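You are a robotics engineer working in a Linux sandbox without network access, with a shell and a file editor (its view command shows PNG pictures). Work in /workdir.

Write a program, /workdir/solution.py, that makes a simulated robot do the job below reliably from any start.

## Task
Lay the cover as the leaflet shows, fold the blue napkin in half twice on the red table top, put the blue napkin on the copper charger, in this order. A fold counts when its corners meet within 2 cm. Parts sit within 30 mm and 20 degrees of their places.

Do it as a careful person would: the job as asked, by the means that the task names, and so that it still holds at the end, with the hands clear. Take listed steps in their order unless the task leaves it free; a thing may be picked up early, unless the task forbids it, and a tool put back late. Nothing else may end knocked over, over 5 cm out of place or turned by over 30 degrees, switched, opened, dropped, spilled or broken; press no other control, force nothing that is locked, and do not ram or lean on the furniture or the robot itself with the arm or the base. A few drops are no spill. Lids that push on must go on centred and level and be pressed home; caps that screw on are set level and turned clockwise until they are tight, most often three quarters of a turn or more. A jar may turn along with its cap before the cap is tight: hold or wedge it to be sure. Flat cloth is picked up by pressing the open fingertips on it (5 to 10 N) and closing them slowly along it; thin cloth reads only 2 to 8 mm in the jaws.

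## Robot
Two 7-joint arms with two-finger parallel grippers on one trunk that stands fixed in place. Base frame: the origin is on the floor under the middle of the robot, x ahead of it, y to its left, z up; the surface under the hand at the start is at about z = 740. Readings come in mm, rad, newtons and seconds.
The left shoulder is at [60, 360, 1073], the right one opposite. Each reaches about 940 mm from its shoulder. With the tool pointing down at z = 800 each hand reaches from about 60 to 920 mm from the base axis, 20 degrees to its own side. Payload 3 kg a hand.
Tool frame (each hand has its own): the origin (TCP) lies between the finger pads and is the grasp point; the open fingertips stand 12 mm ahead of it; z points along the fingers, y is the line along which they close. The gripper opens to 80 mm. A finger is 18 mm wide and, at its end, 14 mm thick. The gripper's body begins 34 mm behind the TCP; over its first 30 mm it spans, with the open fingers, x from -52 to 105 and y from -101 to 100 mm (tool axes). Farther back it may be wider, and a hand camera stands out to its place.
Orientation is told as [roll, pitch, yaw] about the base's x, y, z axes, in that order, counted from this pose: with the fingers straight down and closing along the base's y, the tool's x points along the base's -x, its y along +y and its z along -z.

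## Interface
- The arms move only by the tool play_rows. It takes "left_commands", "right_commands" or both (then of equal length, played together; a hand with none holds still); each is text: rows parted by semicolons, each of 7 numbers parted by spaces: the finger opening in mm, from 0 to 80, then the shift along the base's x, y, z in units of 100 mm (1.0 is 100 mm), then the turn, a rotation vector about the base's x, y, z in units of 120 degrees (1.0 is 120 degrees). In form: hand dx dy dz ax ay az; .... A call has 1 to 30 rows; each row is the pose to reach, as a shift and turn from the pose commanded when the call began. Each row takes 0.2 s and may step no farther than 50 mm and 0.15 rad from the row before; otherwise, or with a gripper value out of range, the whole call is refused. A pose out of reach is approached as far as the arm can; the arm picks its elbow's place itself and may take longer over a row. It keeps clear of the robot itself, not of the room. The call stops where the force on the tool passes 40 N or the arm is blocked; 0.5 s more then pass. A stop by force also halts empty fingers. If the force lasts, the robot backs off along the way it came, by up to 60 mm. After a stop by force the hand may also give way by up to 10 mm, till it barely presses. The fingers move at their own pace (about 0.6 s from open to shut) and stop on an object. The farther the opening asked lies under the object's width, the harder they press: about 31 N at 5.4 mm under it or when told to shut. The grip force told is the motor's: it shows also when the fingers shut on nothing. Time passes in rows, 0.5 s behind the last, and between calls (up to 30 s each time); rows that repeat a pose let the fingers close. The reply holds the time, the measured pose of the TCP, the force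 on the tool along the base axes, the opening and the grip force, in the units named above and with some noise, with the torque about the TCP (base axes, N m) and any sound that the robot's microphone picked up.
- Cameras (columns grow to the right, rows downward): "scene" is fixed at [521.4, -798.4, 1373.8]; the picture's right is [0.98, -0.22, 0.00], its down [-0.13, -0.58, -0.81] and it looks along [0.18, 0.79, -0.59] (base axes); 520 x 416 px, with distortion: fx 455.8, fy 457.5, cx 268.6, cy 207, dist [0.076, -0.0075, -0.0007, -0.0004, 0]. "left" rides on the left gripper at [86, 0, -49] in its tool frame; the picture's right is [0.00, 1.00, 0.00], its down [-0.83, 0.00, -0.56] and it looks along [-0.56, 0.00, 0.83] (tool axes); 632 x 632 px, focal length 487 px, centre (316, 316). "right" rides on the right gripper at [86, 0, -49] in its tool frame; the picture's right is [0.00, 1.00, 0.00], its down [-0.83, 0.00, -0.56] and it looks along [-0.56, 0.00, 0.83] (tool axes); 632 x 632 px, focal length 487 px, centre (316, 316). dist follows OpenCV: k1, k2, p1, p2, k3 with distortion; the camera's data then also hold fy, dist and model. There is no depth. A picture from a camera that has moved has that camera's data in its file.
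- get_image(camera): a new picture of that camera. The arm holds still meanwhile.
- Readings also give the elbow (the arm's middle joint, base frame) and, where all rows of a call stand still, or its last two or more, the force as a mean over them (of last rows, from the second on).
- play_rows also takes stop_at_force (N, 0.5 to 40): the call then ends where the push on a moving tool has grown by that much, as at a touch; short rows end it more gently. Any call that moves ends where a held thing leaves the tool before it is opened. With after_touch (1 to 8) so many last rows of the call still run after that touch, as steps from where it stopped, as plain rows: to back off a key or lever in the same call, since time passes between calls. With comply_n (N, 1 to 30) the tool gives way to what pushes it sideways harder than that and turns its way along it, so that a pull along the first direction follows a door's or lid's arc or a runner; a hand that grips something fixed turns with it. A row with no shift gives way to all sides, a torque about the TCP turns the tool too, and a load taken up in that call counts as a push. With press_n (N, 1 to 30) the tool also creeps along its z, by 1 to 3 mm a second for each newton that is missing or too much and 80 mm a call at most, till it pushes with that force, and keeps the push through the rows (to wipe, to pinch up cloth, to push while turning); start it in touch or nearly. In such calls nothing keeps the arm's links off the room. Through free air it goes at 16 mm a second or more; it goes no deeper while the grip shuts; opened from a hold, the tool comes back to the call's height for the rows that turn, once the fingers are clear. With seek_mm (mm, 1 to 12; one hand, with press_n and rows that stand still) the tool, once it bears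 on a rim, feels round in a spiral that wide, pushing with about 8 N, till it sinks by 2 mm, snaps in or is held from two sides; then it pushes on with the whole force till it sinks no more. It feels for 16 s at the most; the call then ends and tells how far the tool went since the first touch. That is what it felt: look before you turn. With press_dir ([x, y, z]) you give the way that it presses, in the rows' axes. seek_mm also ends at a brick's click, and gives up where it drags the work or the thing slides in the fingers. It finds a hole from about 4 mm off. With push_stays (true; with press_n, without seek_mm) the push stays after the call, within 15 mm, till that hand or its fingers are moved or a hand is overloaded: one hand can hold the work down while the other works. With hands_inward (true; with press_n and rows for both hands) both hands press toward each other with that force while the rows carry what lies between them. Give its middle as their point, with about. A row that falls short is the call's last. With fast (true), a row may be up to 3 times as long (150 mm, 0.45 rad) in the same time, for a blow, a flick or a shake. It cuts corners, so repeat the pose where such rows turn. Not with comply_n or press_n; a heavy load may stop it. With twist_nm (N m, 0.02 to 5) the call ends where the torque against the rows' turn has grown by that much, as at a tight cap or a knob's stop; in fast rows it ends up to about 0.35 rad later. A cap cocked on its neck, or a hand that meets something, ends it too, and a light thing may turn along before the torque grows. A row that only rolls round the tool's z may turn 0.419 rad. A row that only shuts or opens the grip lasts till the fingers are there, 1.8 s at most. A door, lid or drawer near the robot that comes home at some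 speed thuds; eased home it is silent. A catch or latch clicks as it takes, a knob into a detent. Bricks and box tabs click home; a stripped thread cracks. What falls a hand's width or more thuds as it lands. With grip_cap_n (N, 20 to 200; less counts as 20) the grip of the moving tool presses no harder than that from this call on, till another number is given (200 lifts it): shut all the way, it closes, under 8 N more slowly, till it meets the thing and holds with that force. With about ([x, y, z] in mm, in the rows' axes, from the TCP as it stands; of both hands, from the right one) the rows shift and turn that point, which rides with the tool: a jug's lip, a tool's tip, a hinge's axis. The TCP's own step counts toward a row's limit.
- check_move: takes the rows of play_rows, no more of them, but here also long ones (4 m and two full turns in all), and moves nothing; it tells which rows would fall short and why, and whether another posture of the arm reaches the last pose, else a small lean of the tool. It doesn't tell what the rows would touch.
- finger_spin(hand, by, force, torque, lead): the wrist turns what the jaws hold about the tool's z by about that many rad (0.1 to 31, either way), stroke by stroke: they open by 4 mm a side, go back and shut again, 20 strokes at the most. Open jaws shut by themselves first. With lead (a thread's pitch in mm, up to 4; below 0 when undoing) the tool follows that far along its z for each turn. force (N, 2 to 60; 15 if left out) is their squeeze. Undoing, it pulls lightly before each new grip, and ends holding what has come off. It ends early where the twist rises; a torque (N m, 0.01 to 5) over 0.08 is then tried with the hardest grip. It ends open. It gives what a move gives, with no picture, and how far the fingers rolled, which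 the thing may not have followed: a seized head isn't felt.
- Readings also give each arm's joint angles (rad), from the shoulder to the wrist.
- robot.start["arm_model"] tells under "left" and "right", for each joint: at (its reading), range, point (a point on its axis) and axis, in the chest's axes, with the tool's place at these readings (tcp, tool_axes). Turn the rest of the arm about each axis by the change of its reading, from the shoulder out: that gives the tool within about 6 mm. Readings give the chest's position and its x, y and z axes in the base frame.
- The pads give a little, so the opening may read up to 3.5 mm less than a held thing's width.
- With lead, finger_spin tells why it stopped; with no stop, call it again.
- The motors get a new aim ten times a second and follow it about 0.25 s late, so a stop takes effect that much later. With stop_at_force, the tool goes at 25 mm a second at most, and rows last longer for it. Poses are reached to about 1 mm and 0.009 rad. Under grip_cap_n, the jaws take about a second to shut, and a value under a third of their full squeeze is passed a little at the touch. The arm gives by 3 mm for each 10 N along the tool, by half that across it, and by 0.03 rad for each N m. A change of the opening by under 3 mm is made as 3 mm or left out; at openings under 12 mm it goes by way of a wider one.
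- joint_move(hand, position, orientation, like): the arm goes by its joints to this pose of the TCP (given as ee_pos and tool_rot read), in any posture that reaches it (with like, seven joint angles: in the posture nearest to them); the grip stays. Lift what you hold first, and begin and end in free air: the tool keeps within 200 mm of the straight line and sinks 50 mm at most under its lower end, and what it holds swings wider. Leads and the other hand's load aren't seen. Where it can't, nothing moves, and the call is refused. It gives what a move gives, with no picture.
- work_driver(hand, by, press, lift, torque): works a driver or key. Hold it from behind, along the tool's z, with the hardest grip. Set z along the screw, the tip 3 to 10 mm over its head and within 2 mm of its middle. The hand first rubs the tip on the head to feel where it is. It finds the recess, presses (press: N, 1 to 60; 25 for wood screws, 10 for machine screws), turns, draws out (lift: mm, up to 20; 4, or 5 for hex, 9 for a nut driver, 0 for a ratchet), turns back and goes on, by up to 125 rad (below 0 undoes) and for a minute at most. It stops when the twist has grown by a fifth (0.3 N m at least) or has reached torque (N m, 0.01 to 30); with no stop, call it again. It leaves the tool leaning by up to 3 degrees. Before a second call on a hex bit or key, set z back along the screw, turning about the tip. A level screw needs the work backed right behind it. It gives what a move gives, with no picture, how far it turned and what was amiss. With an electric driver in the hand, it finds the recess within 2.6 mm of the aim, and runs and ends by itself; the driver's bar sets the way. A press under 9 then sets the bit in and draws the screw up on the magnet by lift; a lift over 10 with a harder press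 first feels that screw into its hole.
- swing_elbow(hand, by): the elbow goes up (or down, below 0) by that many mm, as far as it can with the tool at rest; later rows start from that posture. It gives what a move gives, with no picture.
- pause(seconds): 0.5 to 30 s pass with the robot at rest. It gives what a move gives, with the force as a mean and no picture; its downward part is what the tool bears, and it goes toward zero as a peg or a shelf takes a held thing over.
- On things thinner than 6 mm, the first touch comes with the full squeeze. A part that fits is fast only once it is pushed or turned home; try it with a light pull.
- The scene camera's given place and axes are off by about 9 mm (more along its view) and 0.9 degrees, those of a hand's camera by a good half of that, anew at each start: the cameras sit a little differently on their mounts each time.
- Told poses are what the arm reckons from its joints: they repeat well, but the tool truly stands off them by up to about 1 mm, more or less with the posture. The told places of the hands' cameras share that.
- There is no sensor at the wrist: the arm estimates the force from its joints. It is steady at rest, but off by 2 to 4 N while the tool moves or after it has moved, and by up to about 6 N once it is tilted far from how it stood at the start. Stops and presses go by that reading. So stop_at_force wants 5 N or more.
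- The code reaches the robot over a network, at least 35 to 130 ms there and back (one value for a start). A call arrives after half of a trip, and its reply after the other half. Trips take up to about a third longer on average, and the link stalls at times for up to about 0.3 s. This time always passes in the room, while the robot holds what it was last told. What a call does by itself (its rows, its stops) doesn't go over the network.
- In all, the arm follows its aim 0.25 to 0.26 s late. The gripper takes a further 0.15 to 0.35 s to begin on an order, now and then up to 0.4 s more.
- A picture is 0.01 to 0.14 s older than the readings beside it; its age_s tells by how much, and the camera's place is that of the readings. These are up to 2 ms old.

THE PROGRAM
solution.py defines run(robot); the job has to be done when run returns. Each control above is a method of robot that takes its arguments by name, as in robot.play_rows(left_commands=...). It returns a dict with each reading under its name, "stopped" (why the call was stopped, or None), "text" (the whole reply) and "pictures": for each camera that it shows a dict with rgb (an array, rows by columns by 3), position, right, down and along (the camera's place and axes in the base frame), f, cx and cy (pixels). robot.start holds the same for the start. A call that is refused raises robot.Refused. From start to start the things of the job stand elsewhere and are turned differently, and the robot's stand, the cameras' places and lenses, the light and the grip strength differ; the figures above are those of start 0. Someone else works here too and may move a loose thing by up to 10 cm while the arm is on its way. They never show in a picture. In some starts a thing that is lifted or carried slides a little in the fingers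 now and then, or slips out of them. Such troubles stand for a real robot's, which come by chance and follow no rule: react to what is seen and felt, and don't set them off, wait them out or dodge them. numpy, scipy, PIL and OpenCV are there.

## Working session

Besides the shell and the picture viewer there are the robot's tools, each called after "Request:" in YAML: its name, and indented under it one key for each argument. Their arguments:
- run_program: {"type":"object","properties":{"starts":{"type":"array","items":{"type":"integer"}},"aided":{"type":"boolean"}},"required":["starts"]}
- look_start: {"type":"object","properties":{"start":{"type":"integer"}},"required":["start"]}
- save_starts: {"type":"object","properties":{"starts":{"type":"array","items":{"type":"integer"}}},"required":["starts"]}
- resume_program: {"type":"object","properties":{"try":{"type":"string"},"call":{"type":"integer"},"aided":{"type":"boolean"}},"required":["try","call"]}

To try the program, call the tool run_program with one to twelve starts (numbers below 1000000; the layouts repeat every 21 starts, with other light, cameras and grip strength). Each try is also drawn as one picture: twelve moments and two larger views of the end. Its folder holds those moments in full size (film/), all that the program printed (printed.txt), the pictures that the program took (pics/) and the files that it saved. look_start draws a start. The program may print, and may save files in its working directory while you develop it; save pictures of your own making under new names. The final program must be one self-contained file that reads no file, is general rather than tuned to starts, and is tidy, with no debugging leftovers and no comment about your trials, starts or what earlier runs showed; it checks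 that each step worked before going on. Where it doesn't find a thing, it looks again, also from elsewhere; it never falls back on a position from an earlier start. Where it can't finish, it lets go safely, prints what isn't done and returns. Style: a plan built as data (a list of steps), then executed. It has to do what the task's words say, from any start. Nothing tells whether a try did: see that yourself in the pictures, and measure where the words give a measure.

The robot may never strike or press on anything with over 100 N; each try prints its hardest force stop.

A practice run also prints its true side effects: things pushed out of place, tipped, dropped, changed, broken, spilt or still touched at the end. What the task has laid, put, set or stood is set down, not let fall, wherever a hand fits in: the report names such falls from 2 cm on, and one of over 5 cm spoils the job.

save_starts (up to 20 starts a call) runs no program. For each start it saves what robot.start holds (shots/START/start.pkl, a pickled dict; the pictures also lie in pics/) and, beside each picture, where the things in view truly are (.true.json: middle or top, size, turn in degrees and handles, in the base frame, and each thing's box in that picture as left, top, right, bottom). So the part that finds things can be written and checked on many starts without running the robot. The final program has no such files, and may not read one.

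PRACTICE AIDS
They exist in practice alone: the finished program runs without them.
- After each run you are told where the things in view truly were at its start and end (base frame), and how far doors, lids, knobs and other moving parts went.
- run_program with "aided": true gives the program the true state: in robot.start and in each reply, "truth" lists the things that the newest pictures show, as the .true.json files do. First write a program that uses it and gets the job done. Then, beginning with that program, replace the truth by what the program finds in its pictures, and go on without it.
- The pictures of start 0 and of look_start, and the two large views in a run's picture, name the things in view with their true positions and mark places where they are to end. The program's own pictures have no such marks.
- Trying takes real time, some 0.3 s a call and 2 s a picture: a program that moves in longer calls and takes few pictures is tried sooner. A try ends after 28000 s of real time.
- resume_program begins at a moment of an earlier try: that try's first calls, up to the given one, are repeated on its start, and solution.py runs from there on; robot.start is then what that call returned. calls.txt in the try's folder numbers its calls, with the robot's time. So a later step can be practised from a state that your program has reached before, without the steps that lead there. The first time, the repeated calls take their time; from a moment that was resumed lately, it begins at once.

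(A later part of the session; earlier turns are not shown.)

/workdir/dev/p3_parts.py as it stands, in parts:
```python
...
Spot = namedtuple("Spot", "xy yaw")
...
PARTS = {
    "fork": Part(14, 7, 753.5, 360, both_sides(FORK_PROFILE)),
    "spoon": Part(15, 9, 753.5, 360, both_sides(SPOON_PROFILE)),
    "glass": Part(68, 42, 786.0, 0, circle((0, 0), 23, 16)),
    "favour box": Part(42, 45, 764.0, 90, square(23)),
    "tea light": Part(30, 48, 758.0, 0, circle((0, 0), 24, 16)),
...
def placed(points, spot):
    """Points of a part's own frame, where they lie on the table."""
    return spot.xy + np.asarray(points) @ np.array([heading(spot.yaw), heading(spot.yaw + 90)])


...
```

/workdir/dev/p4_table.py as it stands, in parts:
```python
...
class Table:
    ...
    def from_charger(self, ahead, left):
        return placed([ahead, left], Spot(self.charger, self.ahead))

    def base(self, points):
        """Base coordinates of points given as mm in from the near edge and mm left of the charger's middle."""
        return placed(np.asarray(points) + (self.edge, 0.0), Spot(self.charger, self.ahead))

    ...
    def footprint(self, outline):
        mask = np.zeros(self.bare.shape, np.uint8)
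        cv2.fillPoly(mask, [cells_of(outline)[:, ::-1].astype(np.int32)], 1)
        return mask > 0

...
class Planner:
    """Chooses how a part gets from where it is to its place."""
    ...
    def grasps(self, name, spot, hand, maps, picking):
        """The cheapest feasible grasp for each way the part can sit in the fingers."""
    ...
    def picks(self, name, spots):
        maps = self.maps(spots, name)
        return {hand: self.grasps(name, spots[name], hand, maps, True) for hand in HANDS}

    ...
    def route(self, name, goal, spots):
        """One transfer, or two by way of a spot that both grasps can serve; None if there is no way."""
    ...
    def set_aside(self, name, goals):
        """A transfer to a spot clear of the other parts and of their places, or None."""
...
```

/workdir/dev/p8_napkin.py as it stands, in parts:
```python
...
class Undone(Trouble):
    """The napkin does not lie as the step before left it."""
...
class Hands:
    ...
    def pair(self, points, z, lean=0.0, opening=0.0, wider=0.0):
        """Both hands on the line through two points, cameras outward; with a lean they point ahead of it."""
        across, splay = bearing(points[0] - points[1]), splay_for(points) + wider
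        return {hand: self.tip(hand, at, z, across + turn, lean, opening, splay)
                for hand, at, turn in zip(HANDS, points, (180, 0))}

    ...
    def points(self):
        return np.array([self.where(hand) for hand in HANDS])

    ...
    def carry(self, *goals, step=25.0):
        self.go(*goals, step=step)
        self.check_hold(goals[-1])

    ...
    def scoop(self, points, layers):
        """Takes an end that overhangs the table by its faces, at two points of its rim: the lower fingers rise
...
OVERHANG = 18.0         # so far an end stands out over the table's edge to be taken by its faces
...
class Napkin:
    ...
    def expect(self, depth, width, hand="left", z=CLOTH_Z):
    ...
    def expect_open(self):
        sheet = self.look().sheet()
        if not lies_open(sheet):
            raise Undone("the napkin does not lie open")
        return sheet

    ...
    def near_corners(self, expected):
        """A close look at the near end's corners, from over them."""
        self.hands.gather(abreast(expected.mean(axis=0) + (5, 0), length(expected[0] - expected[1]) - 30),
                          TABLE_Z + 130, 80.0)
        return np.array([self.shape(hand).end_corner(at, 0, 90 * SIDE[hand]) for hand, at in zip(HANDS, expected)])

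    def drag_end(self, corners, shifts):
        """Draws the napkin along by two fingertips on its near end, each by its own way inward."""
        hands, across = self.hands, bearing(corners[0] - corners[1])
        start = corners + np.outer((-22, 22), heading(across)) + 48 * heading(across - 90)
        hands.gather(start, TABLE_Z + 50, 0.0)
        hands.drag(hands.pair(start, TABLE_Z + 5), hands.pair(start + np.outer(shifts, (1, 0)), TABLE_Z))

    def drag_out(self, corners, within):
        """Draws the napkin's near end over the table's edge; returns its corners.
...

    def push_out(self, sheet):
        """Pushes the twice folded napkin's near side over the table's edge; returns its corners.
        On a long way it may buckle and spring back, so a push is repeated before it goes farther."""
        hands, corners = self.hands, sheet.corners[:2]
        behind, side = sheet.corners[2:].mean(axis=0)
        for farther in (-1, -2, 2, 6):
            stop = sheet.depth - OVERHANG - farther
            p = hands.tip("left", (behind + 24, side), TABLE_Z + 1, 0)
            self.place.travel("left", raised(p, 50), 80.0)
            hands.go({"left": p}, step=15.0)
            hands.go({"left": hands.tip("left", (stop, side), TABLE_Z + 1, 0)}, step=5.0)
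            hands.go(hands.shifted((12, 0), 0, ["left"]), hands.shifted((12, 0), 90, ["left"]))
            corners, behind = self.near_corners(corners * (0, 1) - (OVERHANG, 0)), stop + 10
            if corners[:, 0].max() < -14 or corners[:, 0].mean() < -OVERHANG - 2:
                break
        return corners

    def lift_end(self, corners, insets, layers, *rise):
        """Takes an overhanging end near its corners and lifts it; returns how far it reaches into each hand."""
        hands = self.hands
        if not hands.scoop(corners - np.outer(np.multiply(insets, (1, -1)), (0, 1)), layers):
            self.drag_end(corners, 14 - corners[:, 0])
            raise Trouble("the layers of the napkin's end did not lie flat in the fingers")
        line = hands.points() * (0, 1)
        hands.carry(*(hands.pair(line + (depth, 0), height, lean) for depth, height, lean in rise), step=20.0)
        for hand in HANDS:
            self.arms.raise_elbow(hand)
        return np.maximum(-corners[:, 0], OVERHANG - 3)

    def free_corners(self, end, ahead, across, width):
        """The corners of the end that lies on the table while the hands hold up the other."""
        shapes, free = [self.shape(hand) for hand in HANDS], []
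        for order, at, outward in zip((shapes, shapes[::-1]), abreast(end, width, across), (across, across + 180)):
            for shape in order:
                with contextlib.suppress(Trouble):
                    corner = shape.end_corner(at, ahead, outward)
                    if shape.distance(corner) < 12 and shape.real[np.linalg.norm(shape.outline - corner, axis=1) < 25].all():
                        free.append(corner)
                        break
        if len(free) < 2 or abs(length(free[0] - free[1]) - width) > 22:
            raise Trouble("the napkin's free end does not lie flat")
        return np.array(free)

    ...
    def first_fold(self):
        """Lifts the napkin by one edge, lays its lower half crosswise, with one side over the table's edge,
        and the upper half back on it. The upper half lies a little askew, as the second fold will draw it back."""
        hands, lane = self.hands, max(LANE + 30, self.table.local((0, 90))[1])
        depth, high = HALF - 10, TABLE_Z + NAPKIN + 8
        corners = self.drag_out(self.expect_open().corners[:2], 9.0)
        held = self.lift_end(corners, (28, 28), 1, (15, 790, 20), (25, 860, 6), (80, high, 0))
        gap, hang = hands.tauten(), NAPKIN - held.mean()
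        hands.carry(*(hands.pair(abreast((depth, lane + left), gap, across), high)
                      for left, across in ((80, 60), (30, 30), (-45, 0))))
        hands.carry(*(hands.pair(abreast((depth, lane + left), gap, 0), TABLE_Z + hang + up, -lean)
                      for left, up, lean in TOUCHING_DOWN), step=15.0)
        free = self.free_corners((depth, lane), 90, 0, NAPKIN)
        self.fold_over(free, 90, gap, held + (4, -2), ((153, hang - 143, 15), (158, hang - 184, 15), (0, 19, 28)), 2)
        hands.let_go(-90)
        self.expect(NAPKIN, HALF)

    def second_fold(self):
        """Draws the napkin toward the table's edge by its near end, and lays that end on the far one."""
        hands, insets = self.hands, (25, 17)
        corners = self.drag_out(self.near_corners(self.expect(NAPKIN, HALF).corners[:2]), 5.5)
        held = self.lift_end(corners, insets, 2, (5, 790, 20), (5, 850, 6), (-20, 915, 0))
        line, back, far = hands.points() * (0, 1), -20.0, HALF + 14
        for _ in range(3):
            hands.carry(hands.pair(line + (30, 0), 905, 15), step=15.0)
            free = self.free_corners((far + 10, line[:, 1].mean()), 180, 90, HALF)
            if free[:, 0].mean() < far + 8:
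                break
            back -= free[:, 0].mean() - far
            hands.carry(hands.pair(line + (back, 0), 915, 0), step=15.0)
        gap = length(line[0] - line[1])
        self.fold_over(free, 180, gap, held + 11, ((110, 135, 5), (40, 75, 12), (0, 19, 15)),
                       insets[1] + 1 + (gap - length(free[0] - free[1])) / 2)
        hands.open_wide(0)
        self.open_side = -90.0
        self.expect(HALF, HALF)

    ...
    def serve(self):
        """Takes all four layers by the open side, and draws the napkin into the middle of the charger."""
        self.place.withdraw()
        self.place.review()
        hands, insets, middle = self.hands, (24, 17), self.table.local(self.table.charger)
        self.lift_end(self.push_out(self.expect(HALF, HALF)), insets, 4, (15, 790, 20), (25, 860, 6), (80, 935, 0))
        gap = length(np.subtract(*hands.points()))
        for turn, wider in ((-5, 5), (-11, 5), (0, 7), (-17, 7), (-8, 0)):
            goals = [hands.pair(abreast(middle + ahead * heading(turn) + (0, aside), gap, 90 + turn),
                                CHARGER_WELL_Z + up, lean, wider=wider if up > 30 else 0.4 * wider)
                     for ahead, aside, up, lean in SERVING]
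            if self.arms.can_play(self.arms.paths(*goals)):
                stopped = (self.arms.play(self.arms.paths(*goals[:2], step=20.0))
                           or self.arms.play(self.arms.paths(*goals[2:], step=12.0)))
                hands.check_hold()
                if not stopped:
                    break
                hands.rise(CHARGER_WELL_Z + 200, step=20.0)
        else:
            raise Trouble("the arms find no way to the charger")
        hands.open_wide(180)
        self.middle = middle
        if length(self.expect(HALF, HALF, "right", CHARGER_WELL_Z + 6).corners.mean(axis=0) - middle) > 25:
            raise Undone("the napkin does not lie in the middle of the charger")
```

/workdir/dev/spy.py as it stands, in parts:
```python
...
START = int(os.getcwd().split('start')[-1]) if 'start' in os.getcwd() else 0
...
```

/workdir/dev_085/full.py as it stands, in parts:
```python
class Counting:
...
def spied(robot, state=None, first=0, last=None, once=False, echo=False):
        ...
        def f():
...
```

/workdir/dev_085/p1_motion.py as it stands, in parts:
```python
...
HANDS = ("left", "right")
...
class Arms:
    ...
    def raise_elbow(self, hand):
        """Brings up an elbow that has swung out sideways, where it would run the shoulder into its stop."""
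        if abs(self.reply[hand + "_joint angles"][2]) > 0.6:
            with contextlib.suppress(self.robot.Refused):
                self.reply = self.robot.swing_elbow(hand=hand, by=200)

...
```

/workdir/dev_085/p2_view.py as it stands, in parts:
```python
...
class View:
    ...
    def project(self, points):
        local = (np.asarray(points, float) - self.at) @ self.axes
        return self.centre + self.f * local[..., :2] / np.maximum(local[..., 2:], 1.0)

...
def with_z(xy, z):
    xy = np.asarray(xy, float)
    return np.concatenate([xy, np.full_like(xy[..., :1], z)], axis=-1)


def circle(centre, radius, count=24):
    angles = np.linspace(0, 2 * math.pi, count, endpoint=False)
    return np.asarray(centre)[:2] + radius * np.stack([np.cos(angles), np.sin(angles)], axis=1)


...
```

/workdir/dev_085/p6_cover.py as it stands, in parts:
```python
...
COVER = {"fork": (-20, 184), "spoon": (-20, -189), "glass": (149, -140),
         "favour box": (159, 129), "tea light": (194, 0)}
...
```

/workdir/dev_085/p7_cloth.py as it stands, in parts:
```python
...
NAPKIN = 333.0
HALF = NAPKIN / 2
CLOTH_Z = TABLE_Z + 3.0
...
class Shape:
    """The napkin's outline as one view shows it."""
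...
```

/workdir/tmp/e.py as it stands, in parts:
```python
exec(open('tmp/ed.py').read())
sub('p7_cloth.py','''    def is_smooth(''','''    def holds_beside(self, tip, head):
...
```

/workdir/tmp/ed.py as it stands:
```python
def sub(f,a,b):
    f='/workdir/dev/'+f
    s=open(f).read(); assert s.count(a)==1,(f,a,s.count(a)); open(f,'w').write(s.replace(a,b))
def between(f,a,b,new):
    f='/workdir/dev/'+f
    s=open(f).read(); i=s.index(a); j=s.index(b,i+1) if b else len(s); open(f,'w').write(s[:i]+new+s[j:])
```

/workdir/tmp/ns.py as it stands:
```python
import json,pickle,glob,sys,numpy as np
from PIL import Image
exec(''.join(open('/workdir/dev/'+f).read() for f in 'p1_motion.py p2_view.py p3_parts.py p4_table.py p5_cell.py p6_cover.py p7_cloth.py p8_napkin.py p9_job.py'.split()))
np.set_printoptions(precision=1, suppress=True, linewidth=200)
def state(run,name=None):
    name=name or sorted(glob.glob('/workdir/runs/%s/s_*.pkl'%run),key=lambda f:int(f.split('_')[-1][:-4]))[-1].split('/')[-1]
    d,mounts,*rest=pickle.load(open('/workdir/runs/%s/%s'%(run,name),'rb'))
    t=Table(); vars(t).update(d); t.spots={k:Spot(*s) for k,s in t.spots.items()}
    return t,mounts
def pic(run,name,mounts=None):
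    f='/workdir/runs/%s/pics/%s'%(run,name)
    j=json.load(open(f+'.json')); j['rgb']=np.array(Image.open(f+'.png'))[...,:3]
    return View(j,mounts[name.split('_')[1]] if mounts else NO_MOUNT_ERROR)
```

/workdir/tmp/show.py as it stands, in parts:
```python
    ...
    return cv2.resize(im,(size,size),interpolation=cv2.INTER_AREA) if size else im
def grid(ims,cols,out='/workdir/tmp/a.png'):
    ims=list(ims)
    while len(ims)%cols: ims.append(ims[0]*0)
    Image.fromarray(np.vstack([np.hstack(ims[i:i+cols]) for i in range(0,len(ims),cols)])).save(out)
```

```bash
cd /workdir && python3 - <<'E'
exec(open('tmp/ed.py').read())
between('p8_napkin.py','    def push_out(self, sheet):','    def free_corners(','''    def lift_end(self, corners, insets, layers, *rise):
        """Takes the near end close to its corners and lifts it; returns how far it reaches into each hand.
        If its layers part, it is drawn back onto the table and out again."""
        hands = self.hands
        for _ in range(3):
            corners = self.drag_out(corners, 9.0 if layers == 1 else 5.0)
            if hands.scoop(corners - np.outer(np.multiply(insets, (1, -1)), (0, 1)), layers):
                break
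            self.drag_end(corners, 14 - corners[:, 0])
            corners = self.near_corners(corners * (0, 1) + (8, 0))
        else:
            raise Undone("the layers of the napkin's end do not lie flat in the fingers")
        line = hands.points() * (0, 1)
        hands.carry(*(hands.pair(line + (depth, 0), height, lean) for depth, height, lean in rise), step=20.0)
        for hand in HANDS:
            self.arms.raise_elbow(hand)
        return np.maximum(-corners[:, 0], OVERHANG - 3)

''')
sub('p8_napkin.py','''        corners = self.drag_out(self.expect_open().corners[:2], 9.0)
        held = self.lift_end(corners, (28, 28),''','''        held = self.lift_end(self.expect_open().corners[:2], (28, 28),''')
sub('p8_napkin.py','''self.drag_out(self.near_corners(self.expect(NAPKIN, HALF).corners[:2]), 5.5)''','''self.near_corners(self.expect(NAPKIN, HALF).corners[:2])''')
sub('p8_napkin.py','self.push_out(self.expect(HALF, HALF))','self.expect(HALF, HALF).corners[:2]')
E
cat > dev/e22.py <<'E'


def run(robot):
    name = {6204: '087_start6204/s_416', 6207: '087_start6207/s_338', 6006: '086_start6006/s_324', 6210: '087_start6210/s_330'}[START]
    spied(robot, state='/workdir/runs/%s.pkl' % name, first=11, last=12, once=True, echo=True)
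E
./mk2.sh p9_job.py spy.py full.py e22.py; sed -n 414,418p runs/087_start6204/calls.txt | cut -c1-150
cat > tmp/t2.py <<'E'
exec(open('/workdir/tmp/ns.py').read())
t,m=state('087_start6203')
print(t.spots, t.charger)
P=Planner(t)
goals={name: Spot(t.from_charger(*at), t.ahead) for name, at in COVER.items()}
for n in t.spots: print(n,{h:len(g) for h,g in P.picks(n,t.spots).items()})
later=list(COVER)[1:]
for away in [*zip(later), *itertools.combinations(later, 2)]:
    r=P.route('fork', goals['fork'], {n: s for n, s in t.spots.items() if n not in away})
    print(away, bool(r))
for n in later: print(n, P.set_aside(n,goals))
E
python3 tmp/t2.py
```

```text
2197 ../solution.py
414 733.5 s get_image
415 733.6 s get_image
416 733.7 s get_image
417 736.0 s play_rows
418 737.8 s joint_move
{'fork': Spot(xy=array([826.9, 331.6]), yaw=np.float64(-88.82263502726164)), 'spoon': Spot(xy=array([747.1, 267.7]), yaw=np.float64(-104.93844469129647)), 'tea light': Spot(xy=array([783.9, 109. ]), yaw=0.0), 'glass': Spot(xy=array([715.7,  24.2]), yaw=0.0), 'favour box': Spot(xy=array([ 734.6, -428.2]), yaw=np.float64(28.07886664728734))} [ 650.6 -171.1]
fork {'left': 60, 'right': 0}
spoon {'left': 56, 'right': 0}
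tea light {'left': 12, 'right': 3}
glass {'left': 13, 'right': 13}
favour box {'left': 0, 'right': 21}
('spoon',) False
('glass',) False
('favour box',) False
('tea light',) False
('spoon', 'glass') False
('spoon', 'favour box') False
('spoon', 'tea light') False
('glass', 'favour box') False
('glass', 'tea light') False
('favour box', 'tea light') False
spoon Transfer(cost=np.float64(50.69079595726728), hand='left', pick=Grasp(cost=np.float64(4.63738724416627), pose=array([ 747.1,  267.7,  753.5,    0. ,    0. , -104.9]), opening=35.0), place=Grasp(cost=np.float64(6.053408713101009), pose=array([690. , 120. , 753.5,   0. ,   0. ,  60. ]), opening=23.0), goal=Spot(xy=array([690., 120.]), yaw=np.float64(60.0356871787718)))
glass Transfer(cost=np.float64(40.32287918067109), hand='right', pick=Grasp(cost=np.float64(0.32186557198508353), pose=array([715.7,  24.2, 786. ,   0. ,   0. ,  45. ]), opening=68.0), place=Grasp(cost=np.float64(0.0010136086860018168), pose=array([ 610., -560.,  786.,    0.,    0.,   -0.]), opening=56.0), goal=Spot(xy=array([ 610., -560.]), yaw=0))
favour box Transfer(cost=np.float64(41.56568274291707), hand='right', pick=Grasp(cost=np.float64(0.8311335216512327), pose=array([ 734.6, -428.2,  764. ,    0. ,    0. ,   28.1]), opening=71.0), place=Grasp(cost=np.float64(0.7345492212658331), pose=array([ 650., -440.,  764.,    0.,    0.,    0.]), opening=59.0), goal=Spot(xy=array([ 650., -440.]), yaw=0.03568717877180442))
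tea light Transfer(cost=np.float64(46.617379743031734), hand='left', pick=Grasp(cost=np.float64(3.3994026986624406), pose=array([783.9, 109. , 758. ,   0. ,   0. ,   0. ]), opening=74.0), place=Grasp(cost=np.float64(3.2179770443692925), pose=array([690., 320., 758.,   0.,   0.,  30.]), opening=62.0), goal=Spot(xy=array([690., 320.]), yaw=0))
```

Request:
resume_program:
  try: "087_start6204"
  call: 416
  aided: true

```text
start 6204: the program ran to its end; ended at 808 s after 40 calls; force stops 0; side effects: none; picture: runs/088_start6204/film.png
truly, at the start (base frame, mm): dessert fork middle [775.0, 347.0, 746.0], turned -97.0 degrees; dessert spoon middle [709.0, 324.0, 747.0], turned -91.0 degrees; blue shot glass middle [752.0, 76.0, 774.0], turned -93.0 degrees; pink favour box middle [811.0, -431.0, 761.0], turned -98.0 degrees; gold tea light middle [834.0, 27.0, 755.0], turned -100.0 degrees; blue napkin middle [588.0, 220.0, 758.0], its own corners [[619.0, 305.0, 742.0], [673.0, 174.0, 741.0], [638.0, 104.0, 741.0], [505.0, 228.0, 741.0]], 29% lying open; red table top top [810.0, 0.0, 740.0], turned -90.0 degrees; cover charger top [650.0, -170.0, 745.0], turned -90.0 degrees; copper charger middle [650.0, -170.0, 747.0], turned -90.0 degrees; leaflet middle [989.0, -89.0, 873.0], turned -92.0 degrees
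truly, at the end (base frame, mm): dessert fork middle [629.0, 15.0, 746.0], turned 0.0 degrees; dessert spoon middle [629.0, -362.0, 747.0], turned -1.0 degrees; blue shot glass middle [797.0, -310.0, 774.0], turned -109.0 degrees; pink favour box middle [808.0, -41.0, 761.0], turned 179.0 degrees; gold tea light middle [841.0, -170.0, 755.0], turned 170.0 degrees; blue napkin middle [651.0, -166.0, 747.0], its own corners [[563.0, -239.0, 747.0], [563.0, -237.0, 747.0], [561.0, -237.0, 751.0], [566.0, -236.0, 750.0]], 26% lying open; red table top top [810.0, 0.0, 740.0], turned -90.0 degrees; cover charger top [649.0, -169.0, 745.0], turned -90.0 degrees; copper charger middle [649.0, -169.0, 747.0], turned -90.0 degrees
== 11 put the napkin on the charger  call 0 T 734
  look 746 [[35, 425], [30, 259], [198, 253], [204, 421]] size 169 167 turn -2 miss [2, 2, 3, 3] fill 0.98
    T 746  [[29, 257, 2], [29, 259, 1], [28, 258, 6], [32, 260, 5]] open 0.26 top 17 sides [5, 2, 5, 4] max 5
  drag [-53, -48]
    T 760 dragged [[-17, 256, -5], [-18, 258, -6], [-19, 257, 1], [-15, 258, 2]] open 0.25 top 17 sides [7, 2, 7, 4] max 8
    end [-18, 421] expected [-18, 425]
    end [-19, 259] expected [-18, 259]
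  scoop [[-18, 397], [-19, 276]]
    T 761 before [[-17, 256, -5], [-18, 258, -6], [-19, 257, 1], [-15, 258, 2]] open 0.25 top 17 sides [7, 2, 7, 4] max 8
   widths [3.7, 3.1] True
   can True [[140, 347, 1389], [245, -271, 1327]]
  open [[151, 68], [140, -53]] [3.2, 3.1] [[24, -18, -95], [-24, -18, 85]]
    T 787 held [[130, -70, 38], [131, -68, 36], [129, -68, 43], [131, -68, 36]] open 0.23 top 45 sides [3, 3, 7, 7] max 7
  look 808 [[129, 98], [111, -67], [278, -84], [296, 85]] size 168 168 turn -6 miss [4, 3, 3, 9] fill 0.97
    T 808  [[112, -70, 7], [112, -68, 7], [110, -68, 11], [115, -67, 10]] open 0.26 top 21 sides [5, 2, 4, 5] max 5

DONE ['F4 5']
```

```bash
cd /workdir && cat >> tmp/t2.py <<'E'
S={'fork':t.spots['fork']}
maps=P.maps(S,'fork')
print({h:len(P.grasps('fork',goals['fork'],h,maps,False)) for h in HANDS})
H=maps[2]
im=np.dstack([np.clip(H*4,0,255),t.bare*100,t.cloth*255]).astype(np.uint8)
im[t.footprint(placed(PARTS['fork'].outline,goals['fork']))]+=np.uint8(90)
Image.fromarray(im[::-1,::-1][60:,100:620]).resize((1040,720),0).save('/workdir/tmp/h.png')
E
python3 tmp/t2.py | tail -1
```

```text
{'left': 0, 'right': 0}
```

View /workdir/tmp/h.png

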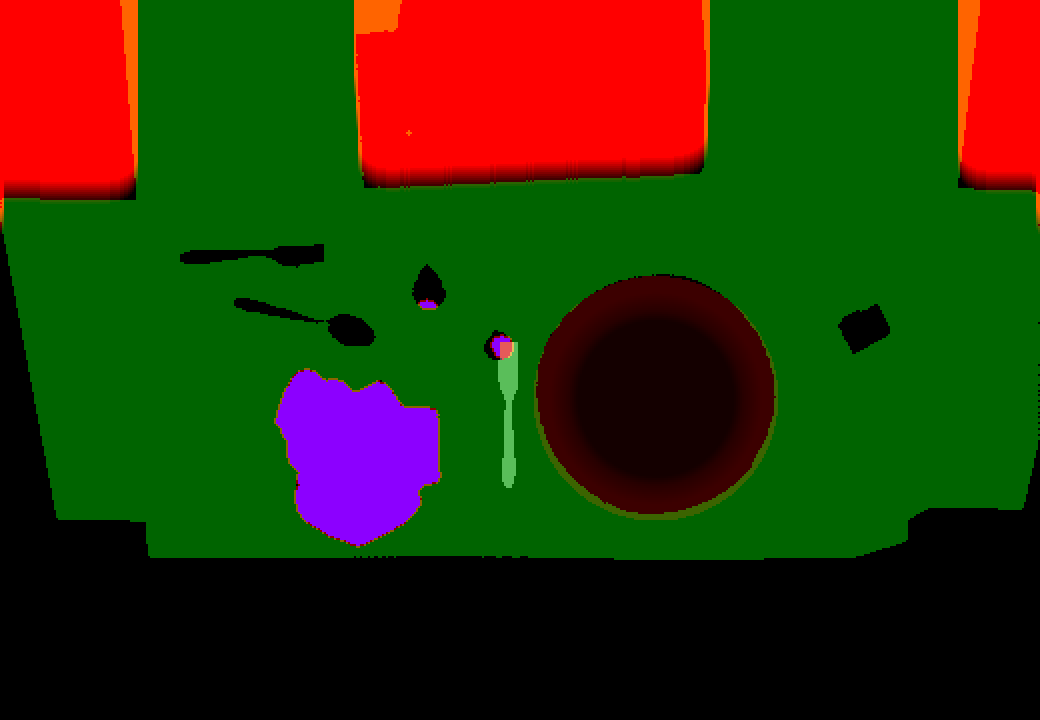

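```bash
cd /workdir && cat > tmp/t3.py <<'E'
exec(open('/workdir/tmp/ns.py').read())
import os,re
out=[]
for run in ['087_start6205','087_start6206']:
    t,m=state(run)
    names=sorted(f[:-4] for f in os.listdir('/workdir/runs/%s/pics'%run) if f.endswith('png'))
    i=[k for k,n in enumerate(names) if 'scene' in n][1]
    for n in names[i-1:i+3]:
        if 'scene' in n: continue
        v=pic(run,n,m); s=Shape(v,t)
        im=np.clip(v.rgb,0,255).astype(np.uint8).copy()
        px=v.project(with_z(t.base(s.outline),CLOTH_Z)).astype(np.int32)
        cv2.polylines(im,[px],True,(255,255,0),1)
        for c in s.corners(): cv2.circle(im,tuple(v.project(with_z(t.base(c.at),CLOTH_Z)).astype(int)),5,(0,255,0),1)
        cv2.putText(im,run[-4:]+n,(5,20),0,.6,(0,255,0)); out.append(im)
print(len(out))
out=out[:6]
while len(out)%3: out.append(out[0]*0)
Image.fromarray(np.vstack([np.hstack(out[i:i+3]) for i in range(0,len(out),3)])).save('/workdir/tmp/a.png')
E
python3 tmp/t3.py; grep -h -A0 -m1 'corners left' runs/08[3-7]*/log.txt | cut -c1-330
```

```text
6
  corners left [([219, 339], 164, 94, [40, 40], 0.1), ([187, 274], 140, 80, [30, 75], 0.01), ([218, 401], -171, 76, [22, 30], 0.06), ([228, 419], 119, 73, [16, 16], 0.1), ([93, 272], 46, 92, [16, 75], 0.19), ([44, 315], 83, 67, [22, 40], 0.02)]
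--
  corners left [([219, 342], 165, 95, [40, 40], 0.1), ([188, 276], 142, 79, [30, 75], 0.01), ([217, 403], -171, 76, [22, 30], 0.05), ([95, 273], 47, 92, [16, 75], 0.18), ([226, 422], 119, 76, [16, 16], 0.1), ([43, 318], 76, 82, [16, 30], 0.03)]
--
  corners left [([218, 342], 166, 97, [30, 40], 0.09), ([187, 276], 141, 79, [30, 75], 0.01), ([217, 403], -170, 75, [22, 30], 0.06), ([94, 274], 52, 103, [16, 75], 0.19), ([228, 421], 123, 68, [16, 22], 0.1), ([45, 315], 86, 63, [30, 30], 0.03)]
--
  corners left [([219, 340], 165, 94, [40, 40], 0.09), ([187, 274], 141, 80, [30, 75], 0.01), ([217, 402], -166, 71, [16, 30], 0.04), ([227, 420], 120, 73, [16, 16], 0.09), ([93, 272], 45, 88, [16, 75], 0.16), ([42, 315], 81, 72, [22, 40], 0.02)]
--
  corners left [([218, 342], 164, 94, [40, 40], 0.08), ([186, 276], 140, 80, [30, 75], 0.01), ([219, 405], -166, 64, [16, 30], 0.04), ([225, 419], 112, 78, [16, 16], 0.08), ([93, 275], 52, 104, [16, 75], 0.19)]
--
  corners left [([215, 339], 164, 96, [40, 40], 0.07), ([184, 274], 141, 80, [30, 75], 0.01), ([216, 402], -164, 62, [16, 30], 0.06), ([226, 418], 125, 68, [16, 22], 0.07), ([91, 272], 48, 95, [16, 75], 0.17)]
--
  corners left [([220, 343], 165, 94, [40, 40], 0.09), ([188, 277], 141, 81, [30, 75], 0.01), ([95, 274], 44, 85, [16, 75], 0.16), ([229, 423], 127, 73, [16, 22], 0.08), ([45, 317], 82, 72, [22, 40], 0.02)]
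--
  corners left [([219, 339], 164, 94, [40, 40], 0.1), ([186, 273], 140, 81, [30, 75], 0.01), ([217, 400], -169, 72, [22, 30], 0.04), ([227, 418], 121, 77, [16, 16], 0.08), ([94, 272], 48, 97, [16, 75], 0.19), ([43, 314], 82, 68, [22, 40], 0.02)]
--
  corners left [([218, 338], 164, 95, [40, 40], 0.1), ([185, 273], 140, 80, [30, 75], 0.01), ([219, 401], -165, 62, [16, 30], 0.05), ([228, 418], 123, 69, [16, 22], 0.06), ([93, 272], 48, 96, [16, 75], 0.19), ([43, 314], 84, 63, [30, 30], 0.01)]
--
  corners left [([217, 339], 164, 94, [40, 40], 0.09), ([185, 274], 141, 80, [30, 75], 0.01), ([217, 401], -170, 74, [22, 30], 0.05), ([227, 418], 123, 69, [16, 22], 0.08), ([92, 273], 56, 113, [16, 75], 0.23)]
--
  corners left [([218, 342], 164, 95, [40, 40], 0.08), ([185, 277], 140, 80, [30, 75], 0.01), ([218, 405], -168, 69, [16, 30], 0.04), ([226, 419], 115, 73, [16, 16], 0.08), ([50, 306], 32, 111, [16, 40], 0.04)]
--
  corners left [([217, 342], 166, 99, [30, 40], 0.09), ([185, 275], 141, 80, [30, 75], 0.01), ([217, 403], -169, 71, [22, 30], 0.08), ([227, 421], 124, 73, [16, 22], 0.11)]
--
  corners left [([218, 340], 164, 94, [40, 40], 0.09), ([186, 275], 140, 82, [30, 75], 0.01), ([218, 403], -168, 72, [22, 30], 0.06), ([229, 419], 125, 68, [16, 22], 0.07), ([93, 273], 50, 100, [16, 75], 0.2), ([45, 314], 85, 63, [30, 40], 0.03)]
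--
  corners left [([216, 340], 166, 98, [30, 40], 0.1), ([183, 274], 139, 81, [30, 75], 0.01), ([217, 402], -169, 71, [22, 30], 0.05), ([226, 419], 123, 74, [16, 22], 0.07)]
--
  corners left [([219, 343], 166, 98, [30, 40], 0.08), ([187, 276], 141, 80, [30, 75], 0.01), ([219, 405], -165, 64, [16, 30], 0.07), ([95, 273], 47, 93, [16, 75], 0.17), ([227, 422], 119, 77, [16, 16], 0.12), ([42, 319], 76, 82, [16, 40], 0.04)]
--
  corners left [([218, 342], 165, 94, [40, 40], 0.09), ([187, 276], 141, 80, [30, 75], 0.01), ([217, 404], -170, 72, [22, 30], 0.05), ([227, 421], 125, 72, [16, 22], 0.08)]
--
  corners left [([220, 340], 165, 95, [40, 40], 0.09), ([189, 275], 141, 79, [30, 75], 0.01), ([219, 402], -169, 72, [22, 30], 0.05), ([227, 420], 117, 81, [16, 16], 0.12), ([94, 272], 42, 83, [16, 75], 0.18), ([45, 316], 83, 67, [22, 40], 0.02)]
--
  corners left [([219, 341], 165, 94, [40, 40], 0.1), ([187, 275], 141, 80, [30, 75], 0.01), ([218, 402], -170, 73, [22, 30], 0.04), ([227, 420], 122, 68, [16, 22], 0.06)]
--
  corners left [([219, 342], 165, 95, [40, 40], 0.1), ([187, 276], 141, 81, [30, 75], 0.01), ([219, 403], -169, 74, [22, 30], 0.06), ([229, 421], 124, 69, [16, 22], 0.07), ([92, 274], 45, 89, [16, 75], 0.19), ([44, 316], 82, 70, [22, 40], 0.02)]
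--
  corners left [([219, 341], 166, 97, [30, 40], 0.09), ([187, 275], 141, 80, [30, 75], 0.01), ([219, 404], -166, 67, [16, 30], 0.05), ([96, 274], 47, 93, [22, 75], 0.17), ([74, 302], 48, 108, [16, 30], 0.11)]
--
  corners left [([219, 341], 166, 98, [30, 40], 0.08), ([187, 275], 141, 81, [30, 75], 0.01), ([219, 402], -169, 69, [22, 30], 0.05), ([225, 417], 113, 82, [16, 16], 0.1), ([95, 272], 56, 111, [16, 75], 0.21)]
--
  corners left [([219, 340], 165, 94, [40, 40], 0.08), ([187, 275], 141, 81, [30, 75], 0.01), ([218, 402], -170, 74, [22, 30], 0.05), ([229, 420], 123, 69, [16, 22], 0.07), ([95, 273], 55, 108, [16, 75], 0.2), ([45, 314], 85, 64, [30, 40], 0.03)]
--
  corners left [([220, 344], 165, 94, [40, 40], 0.11), ([189, 278], 141, 80, [30, 75], 0.01), ([218, 406], -164, 67, [16, 30], 0.04), ([96, 275], 46, 89, [16, 75], 0.2), ([227, 424], 122, 75, [16, 16], 0.07), ([45, 318], 82, 71, [22, 30], 0.02)]
--
  corners left [([219, 341], 165, 94, [40, 40], 0.09), ([187, 275], 142, 79, [30, 75], 0.01), ([218, 405], -163, 63, [16, 30], 0.05), ([97, 273], 53, 104, [22, 75], 0.2), ([226, 421], 121, 77, [16, 16], 0.09), ([44, 316], 82, 70, [22, 30], 0.01)]
--
  corners left [([220, 340], 164, 94, [40, 40], 0.1), ([187, 274], 140, 81, [30, 75], 0.01), ([220, 402], -168, 67, [16, 30], 0.05), ([94, 272], 49, 97, [16, 75], 0.2), ([230, 419], 123, 69, [16, 22], 0.07), ([44, 315], 83, 67, [22, 40], 0.02)]
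--
  corners left [([220, 342], 165, 94, [40, 40], 0.1), ([188, 276], 140, 82, [30, 75], 0.01), ([221, 403], -171, 76, [22, 30], 0.06), ([228, 411], 119, 80, [16, 30], 0.11), ([95, 274], 45, 88, [16, 75], 0.18), ([45, 316], 83, 69, [22, 40], 0.01)]
--
  corners left [([219, 341], 164, 94, [40, 40], 0.1), ([187, 276], 141, 80, [30, 75], 0.01), ([218, 404], -167, 67, [16, 30], 0.05), ([93, 274], 47, 92, [16, 75], 0.2), ([228, 421], 124, 68, [16, 22], 0.07), ([45, 315], 85, 66, [30, 40], 0.02)]
--
  corners left [([220, 340], 165, 95, [40, 40], 0.1), ([187, 274], 140, 81, [30, 75], 0.01), ([219, 402], -169, 75, [22, 30], 0.07), ([229, 420], 124, 72, [16, 22], 0.09), ([95, 272], 57, 112, [16, 75], 0.2)]
--
  corners left [([220, 340], 164, 93, [40, 40], 0.1), ([187, 275], 140, 81, [30, 75], 0.01), ([218, 402], -169, 71, [16, 30], 0.05), ([97, 273], 51, 101, [22, 75], 0.18)]
--
  corners left [([220, 341], 165, 94, [40, 40], 0.09), ([188, 276], 142, 80, [30, 75], 0.01), ([219, 403], -169, 73, [22, 30], 0.09), ([228, 420], 123, 72, [16, 22], 0.12)]
--
  corners left [([219, 340], 165, 95, [40, 40], 0.08), ([187, 274], 141, 80, [30, 75], 0.01), ([217, 401], -172, 76, [22, 30], 0.05), ([227, 419], 119, 74, [16, 16], 0.1), ([93, 272], 47, 93, [16, 75], 0.18), ([44, 314], 85, 64, [30, 30], 0.02)]
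--
  corners left [([220, 341], 165, 95, [40, 40], 0.08), ([189, 275], 141, 80, [30, 75], 0.01), ([219, 403], -169, 74, [22, 30], 0.07), ([230, 420], 126, 68, [16, 22], 0.09)]
--
  corners left [([219, 340], 165, 94, [40, 40], 0.1), ([187, 274], 141, 80, [30, 75], 0.01), ([217, 402], -171, 74, [22, 30], 0.05), ([227, 420], 124, 70, [16, 22], 0.07), ([94, 272], 56, 111, [16, 75], 0.21), ([44, 312], 85, 62, [30, 30], 0.02)]
--
  corners left [([220, 340], 164, 93, [40, 40], 0.11), ([187, 275], 141, 80, [30, 75], 0.01), ([94, 273], 45, 89, [16, 75], 0.19), ([227, 421], 118, 80, [16, 16], 0.1), ([43, 316], 81, 72, [22, 30], 0.02)]
--
  corners left [([220, 340], 165, 94, [40, 40], 0.09), ([187, 274], 141, 81, [30, 75], 0.01), ([219, 402], -170, 71, [22, 30], 0.03), ([229, 419], 123, 72, [16, 22], 0.08)]
--
  corners left [([181, 307], -127, 99, [22, 30], 0.02), ([219, 341], 166, 99, [30, 40], 0.09), ([187, 275], 141, 80, [30, 75], 0.01), ([219, 402], -170, 73, [22, 30], 0.06), ([97, 273], 45, 89, [22, 75], 0.16), ([229, 419], 124, 70, [16, 22], 0.08)]
--
  corners left [([220, 341], 166, 98, [30, 40], 0.1), ([188, 275], 141, 80, [30, 75], 0.01), ([220, 402], -171, 72, [22, 30], 0.06), ([229, 420], 123, 72, [16, 22], 0.08), ([94, 273], 49, 98, [16, 75], 0.19), ([45, 314], 85, 63, [30, 40], 0.02)]
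--
  corners left [([219, 342], 165, 95, [40, 40], 0.1), ([187, 276], 141, 80, [30, 75], 0.01), ([219, 404], -165, 65, [16, 30], 0.05), ([94, 274], 46, 91, [16, 75], 0.18), ([229, 422], 125, 77, [16, 22], 0.09), ([44, 317], 82, 69, [22, 40], 0.02)]
--
  corners left [([220, 341], 164, 94, [40, 40], 0.09), ([188, 276], 142, 79, [30, 75], 0.01), ([219, 403], -169, 72, [22, 30], 0.06), ([93, 274], 46, 91, [16, 75], 0.18), ([231, 421], 129, 69, [22, 22], 0.09), ([45, 315], 85, 64, [30, 40], 0.03)]
--
  corners left [([219, 340], 164, 95, [40, 40], 0.08), ([188, 274], 141, 79, [30, 75], 0.01), ([228, 415], 119, 70, [16, 22], 0.06)]
--
  corners left [([220, 338], 164, 94, [40, 40], 0.09), ([187, 272], 140, 80, [30, 75], 0.01), ([219, 400], -171, 72, [22, 30], 0.08), ([230, 418], 124, 66, [16, 22], 0.09), ([93, 272], 48, 98, [16, 75], 0.17), ([44, 312], 85, 62, [30, 30], 0.03)]
--
  corners left [([219, 342], 165, 94, [40, 40], 0.09), ([188, 276], 141, 80, [30, 75], 0.01), ([218, 403], -170, 74, [22, 30], 0.05), ([95, 274], 57, 112, [16, 75], 0.21), ([226, 422], 118, 80, [16, 16], 0.12)]
```

View /workdir/tmp/a.png

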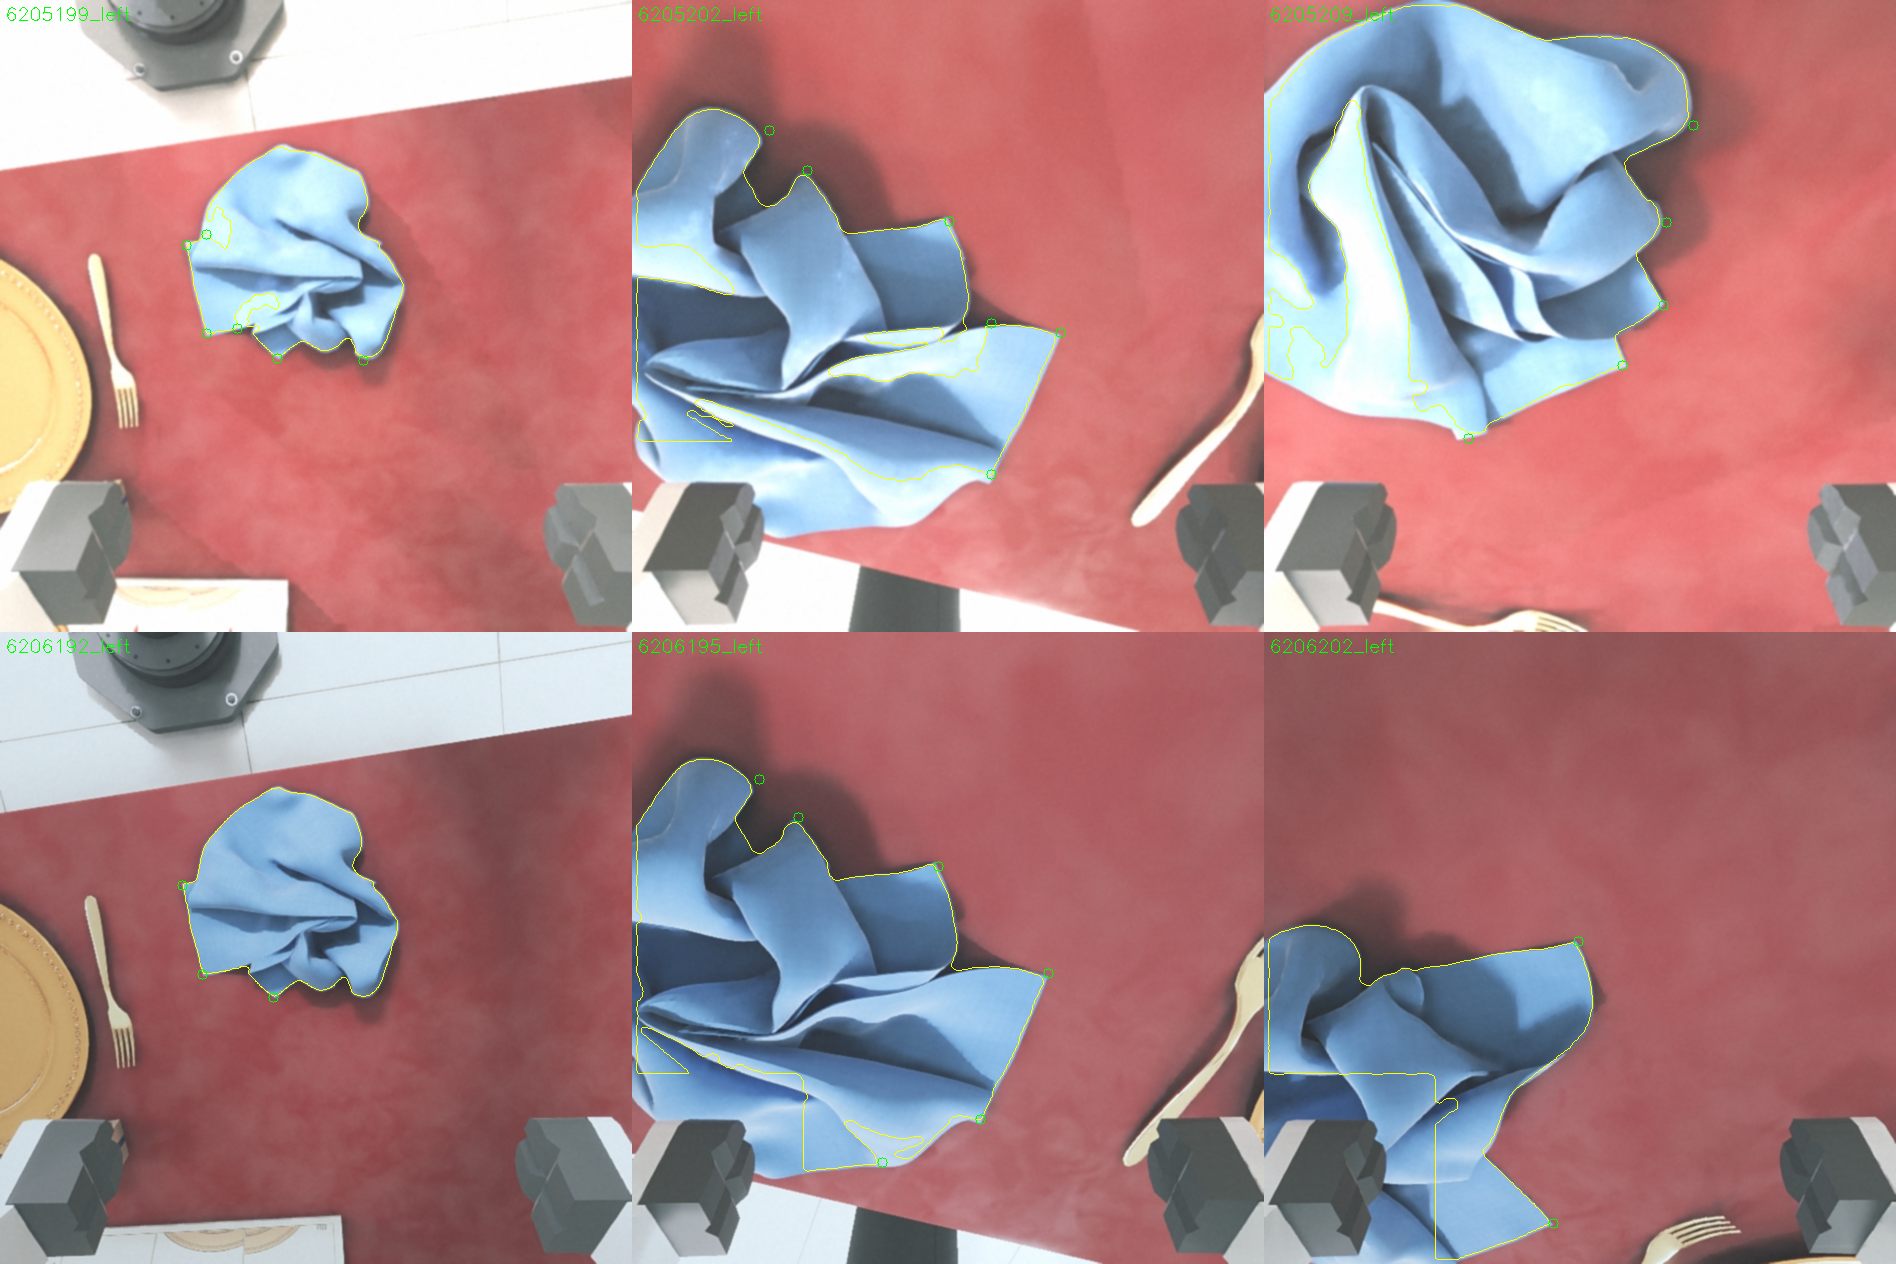

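```bash
cd /workdir; ls; ls dev; wc -l dev/p*.py; cat mk2.sh
```

```text
__pycache__
dev
dev_067
dev_080
dev_084
dev_085
mk.sh
mk2.sh
pics
runs
shots
solution.py
start0
tmp
aid.py
base.py
data.py
e1.py
e10.py
e11.py
e12.py
e13.py
e14.py
e15.py
e16.py
e17.py
e18.py
e19.py
e2.py
e20.py
e21.py
e22.py
e3.py
e4.py
e5.py
e6.py
e7.py
e8.py
e9.py
full.py
h.py
mont.py
p1_motion.py
p2_view.py
p3_old.py
p3_parts.py
p4_table.py
p5_cell.py
p6_cover.py
p7_cloth.py
p7_old.py
p8_napkin.py
p9_job.py
spy.py
   226 dev/p1_motion.py
   155 dev/p2_view.py
   177 dev/p3_old.py
   172 dev/p3_parts.py
   344 dev/p4_table.py
   181 dev/p5_cell.py
   171 dev/p6_cover.py
   167 dev/p7_cloth.py
    62 dev/p7_old.py
   585 dev/p8_napkin.py
    61 dev/p9_job.py
  2301 total
#!/bin/sh
cd /workdir && ./mk.sh p1_motion.py p2_view.py p3_parts.py p4_table.py p5_cell.py p6_cover.py p7_cloth.py p8_napkin.py "$@"
```

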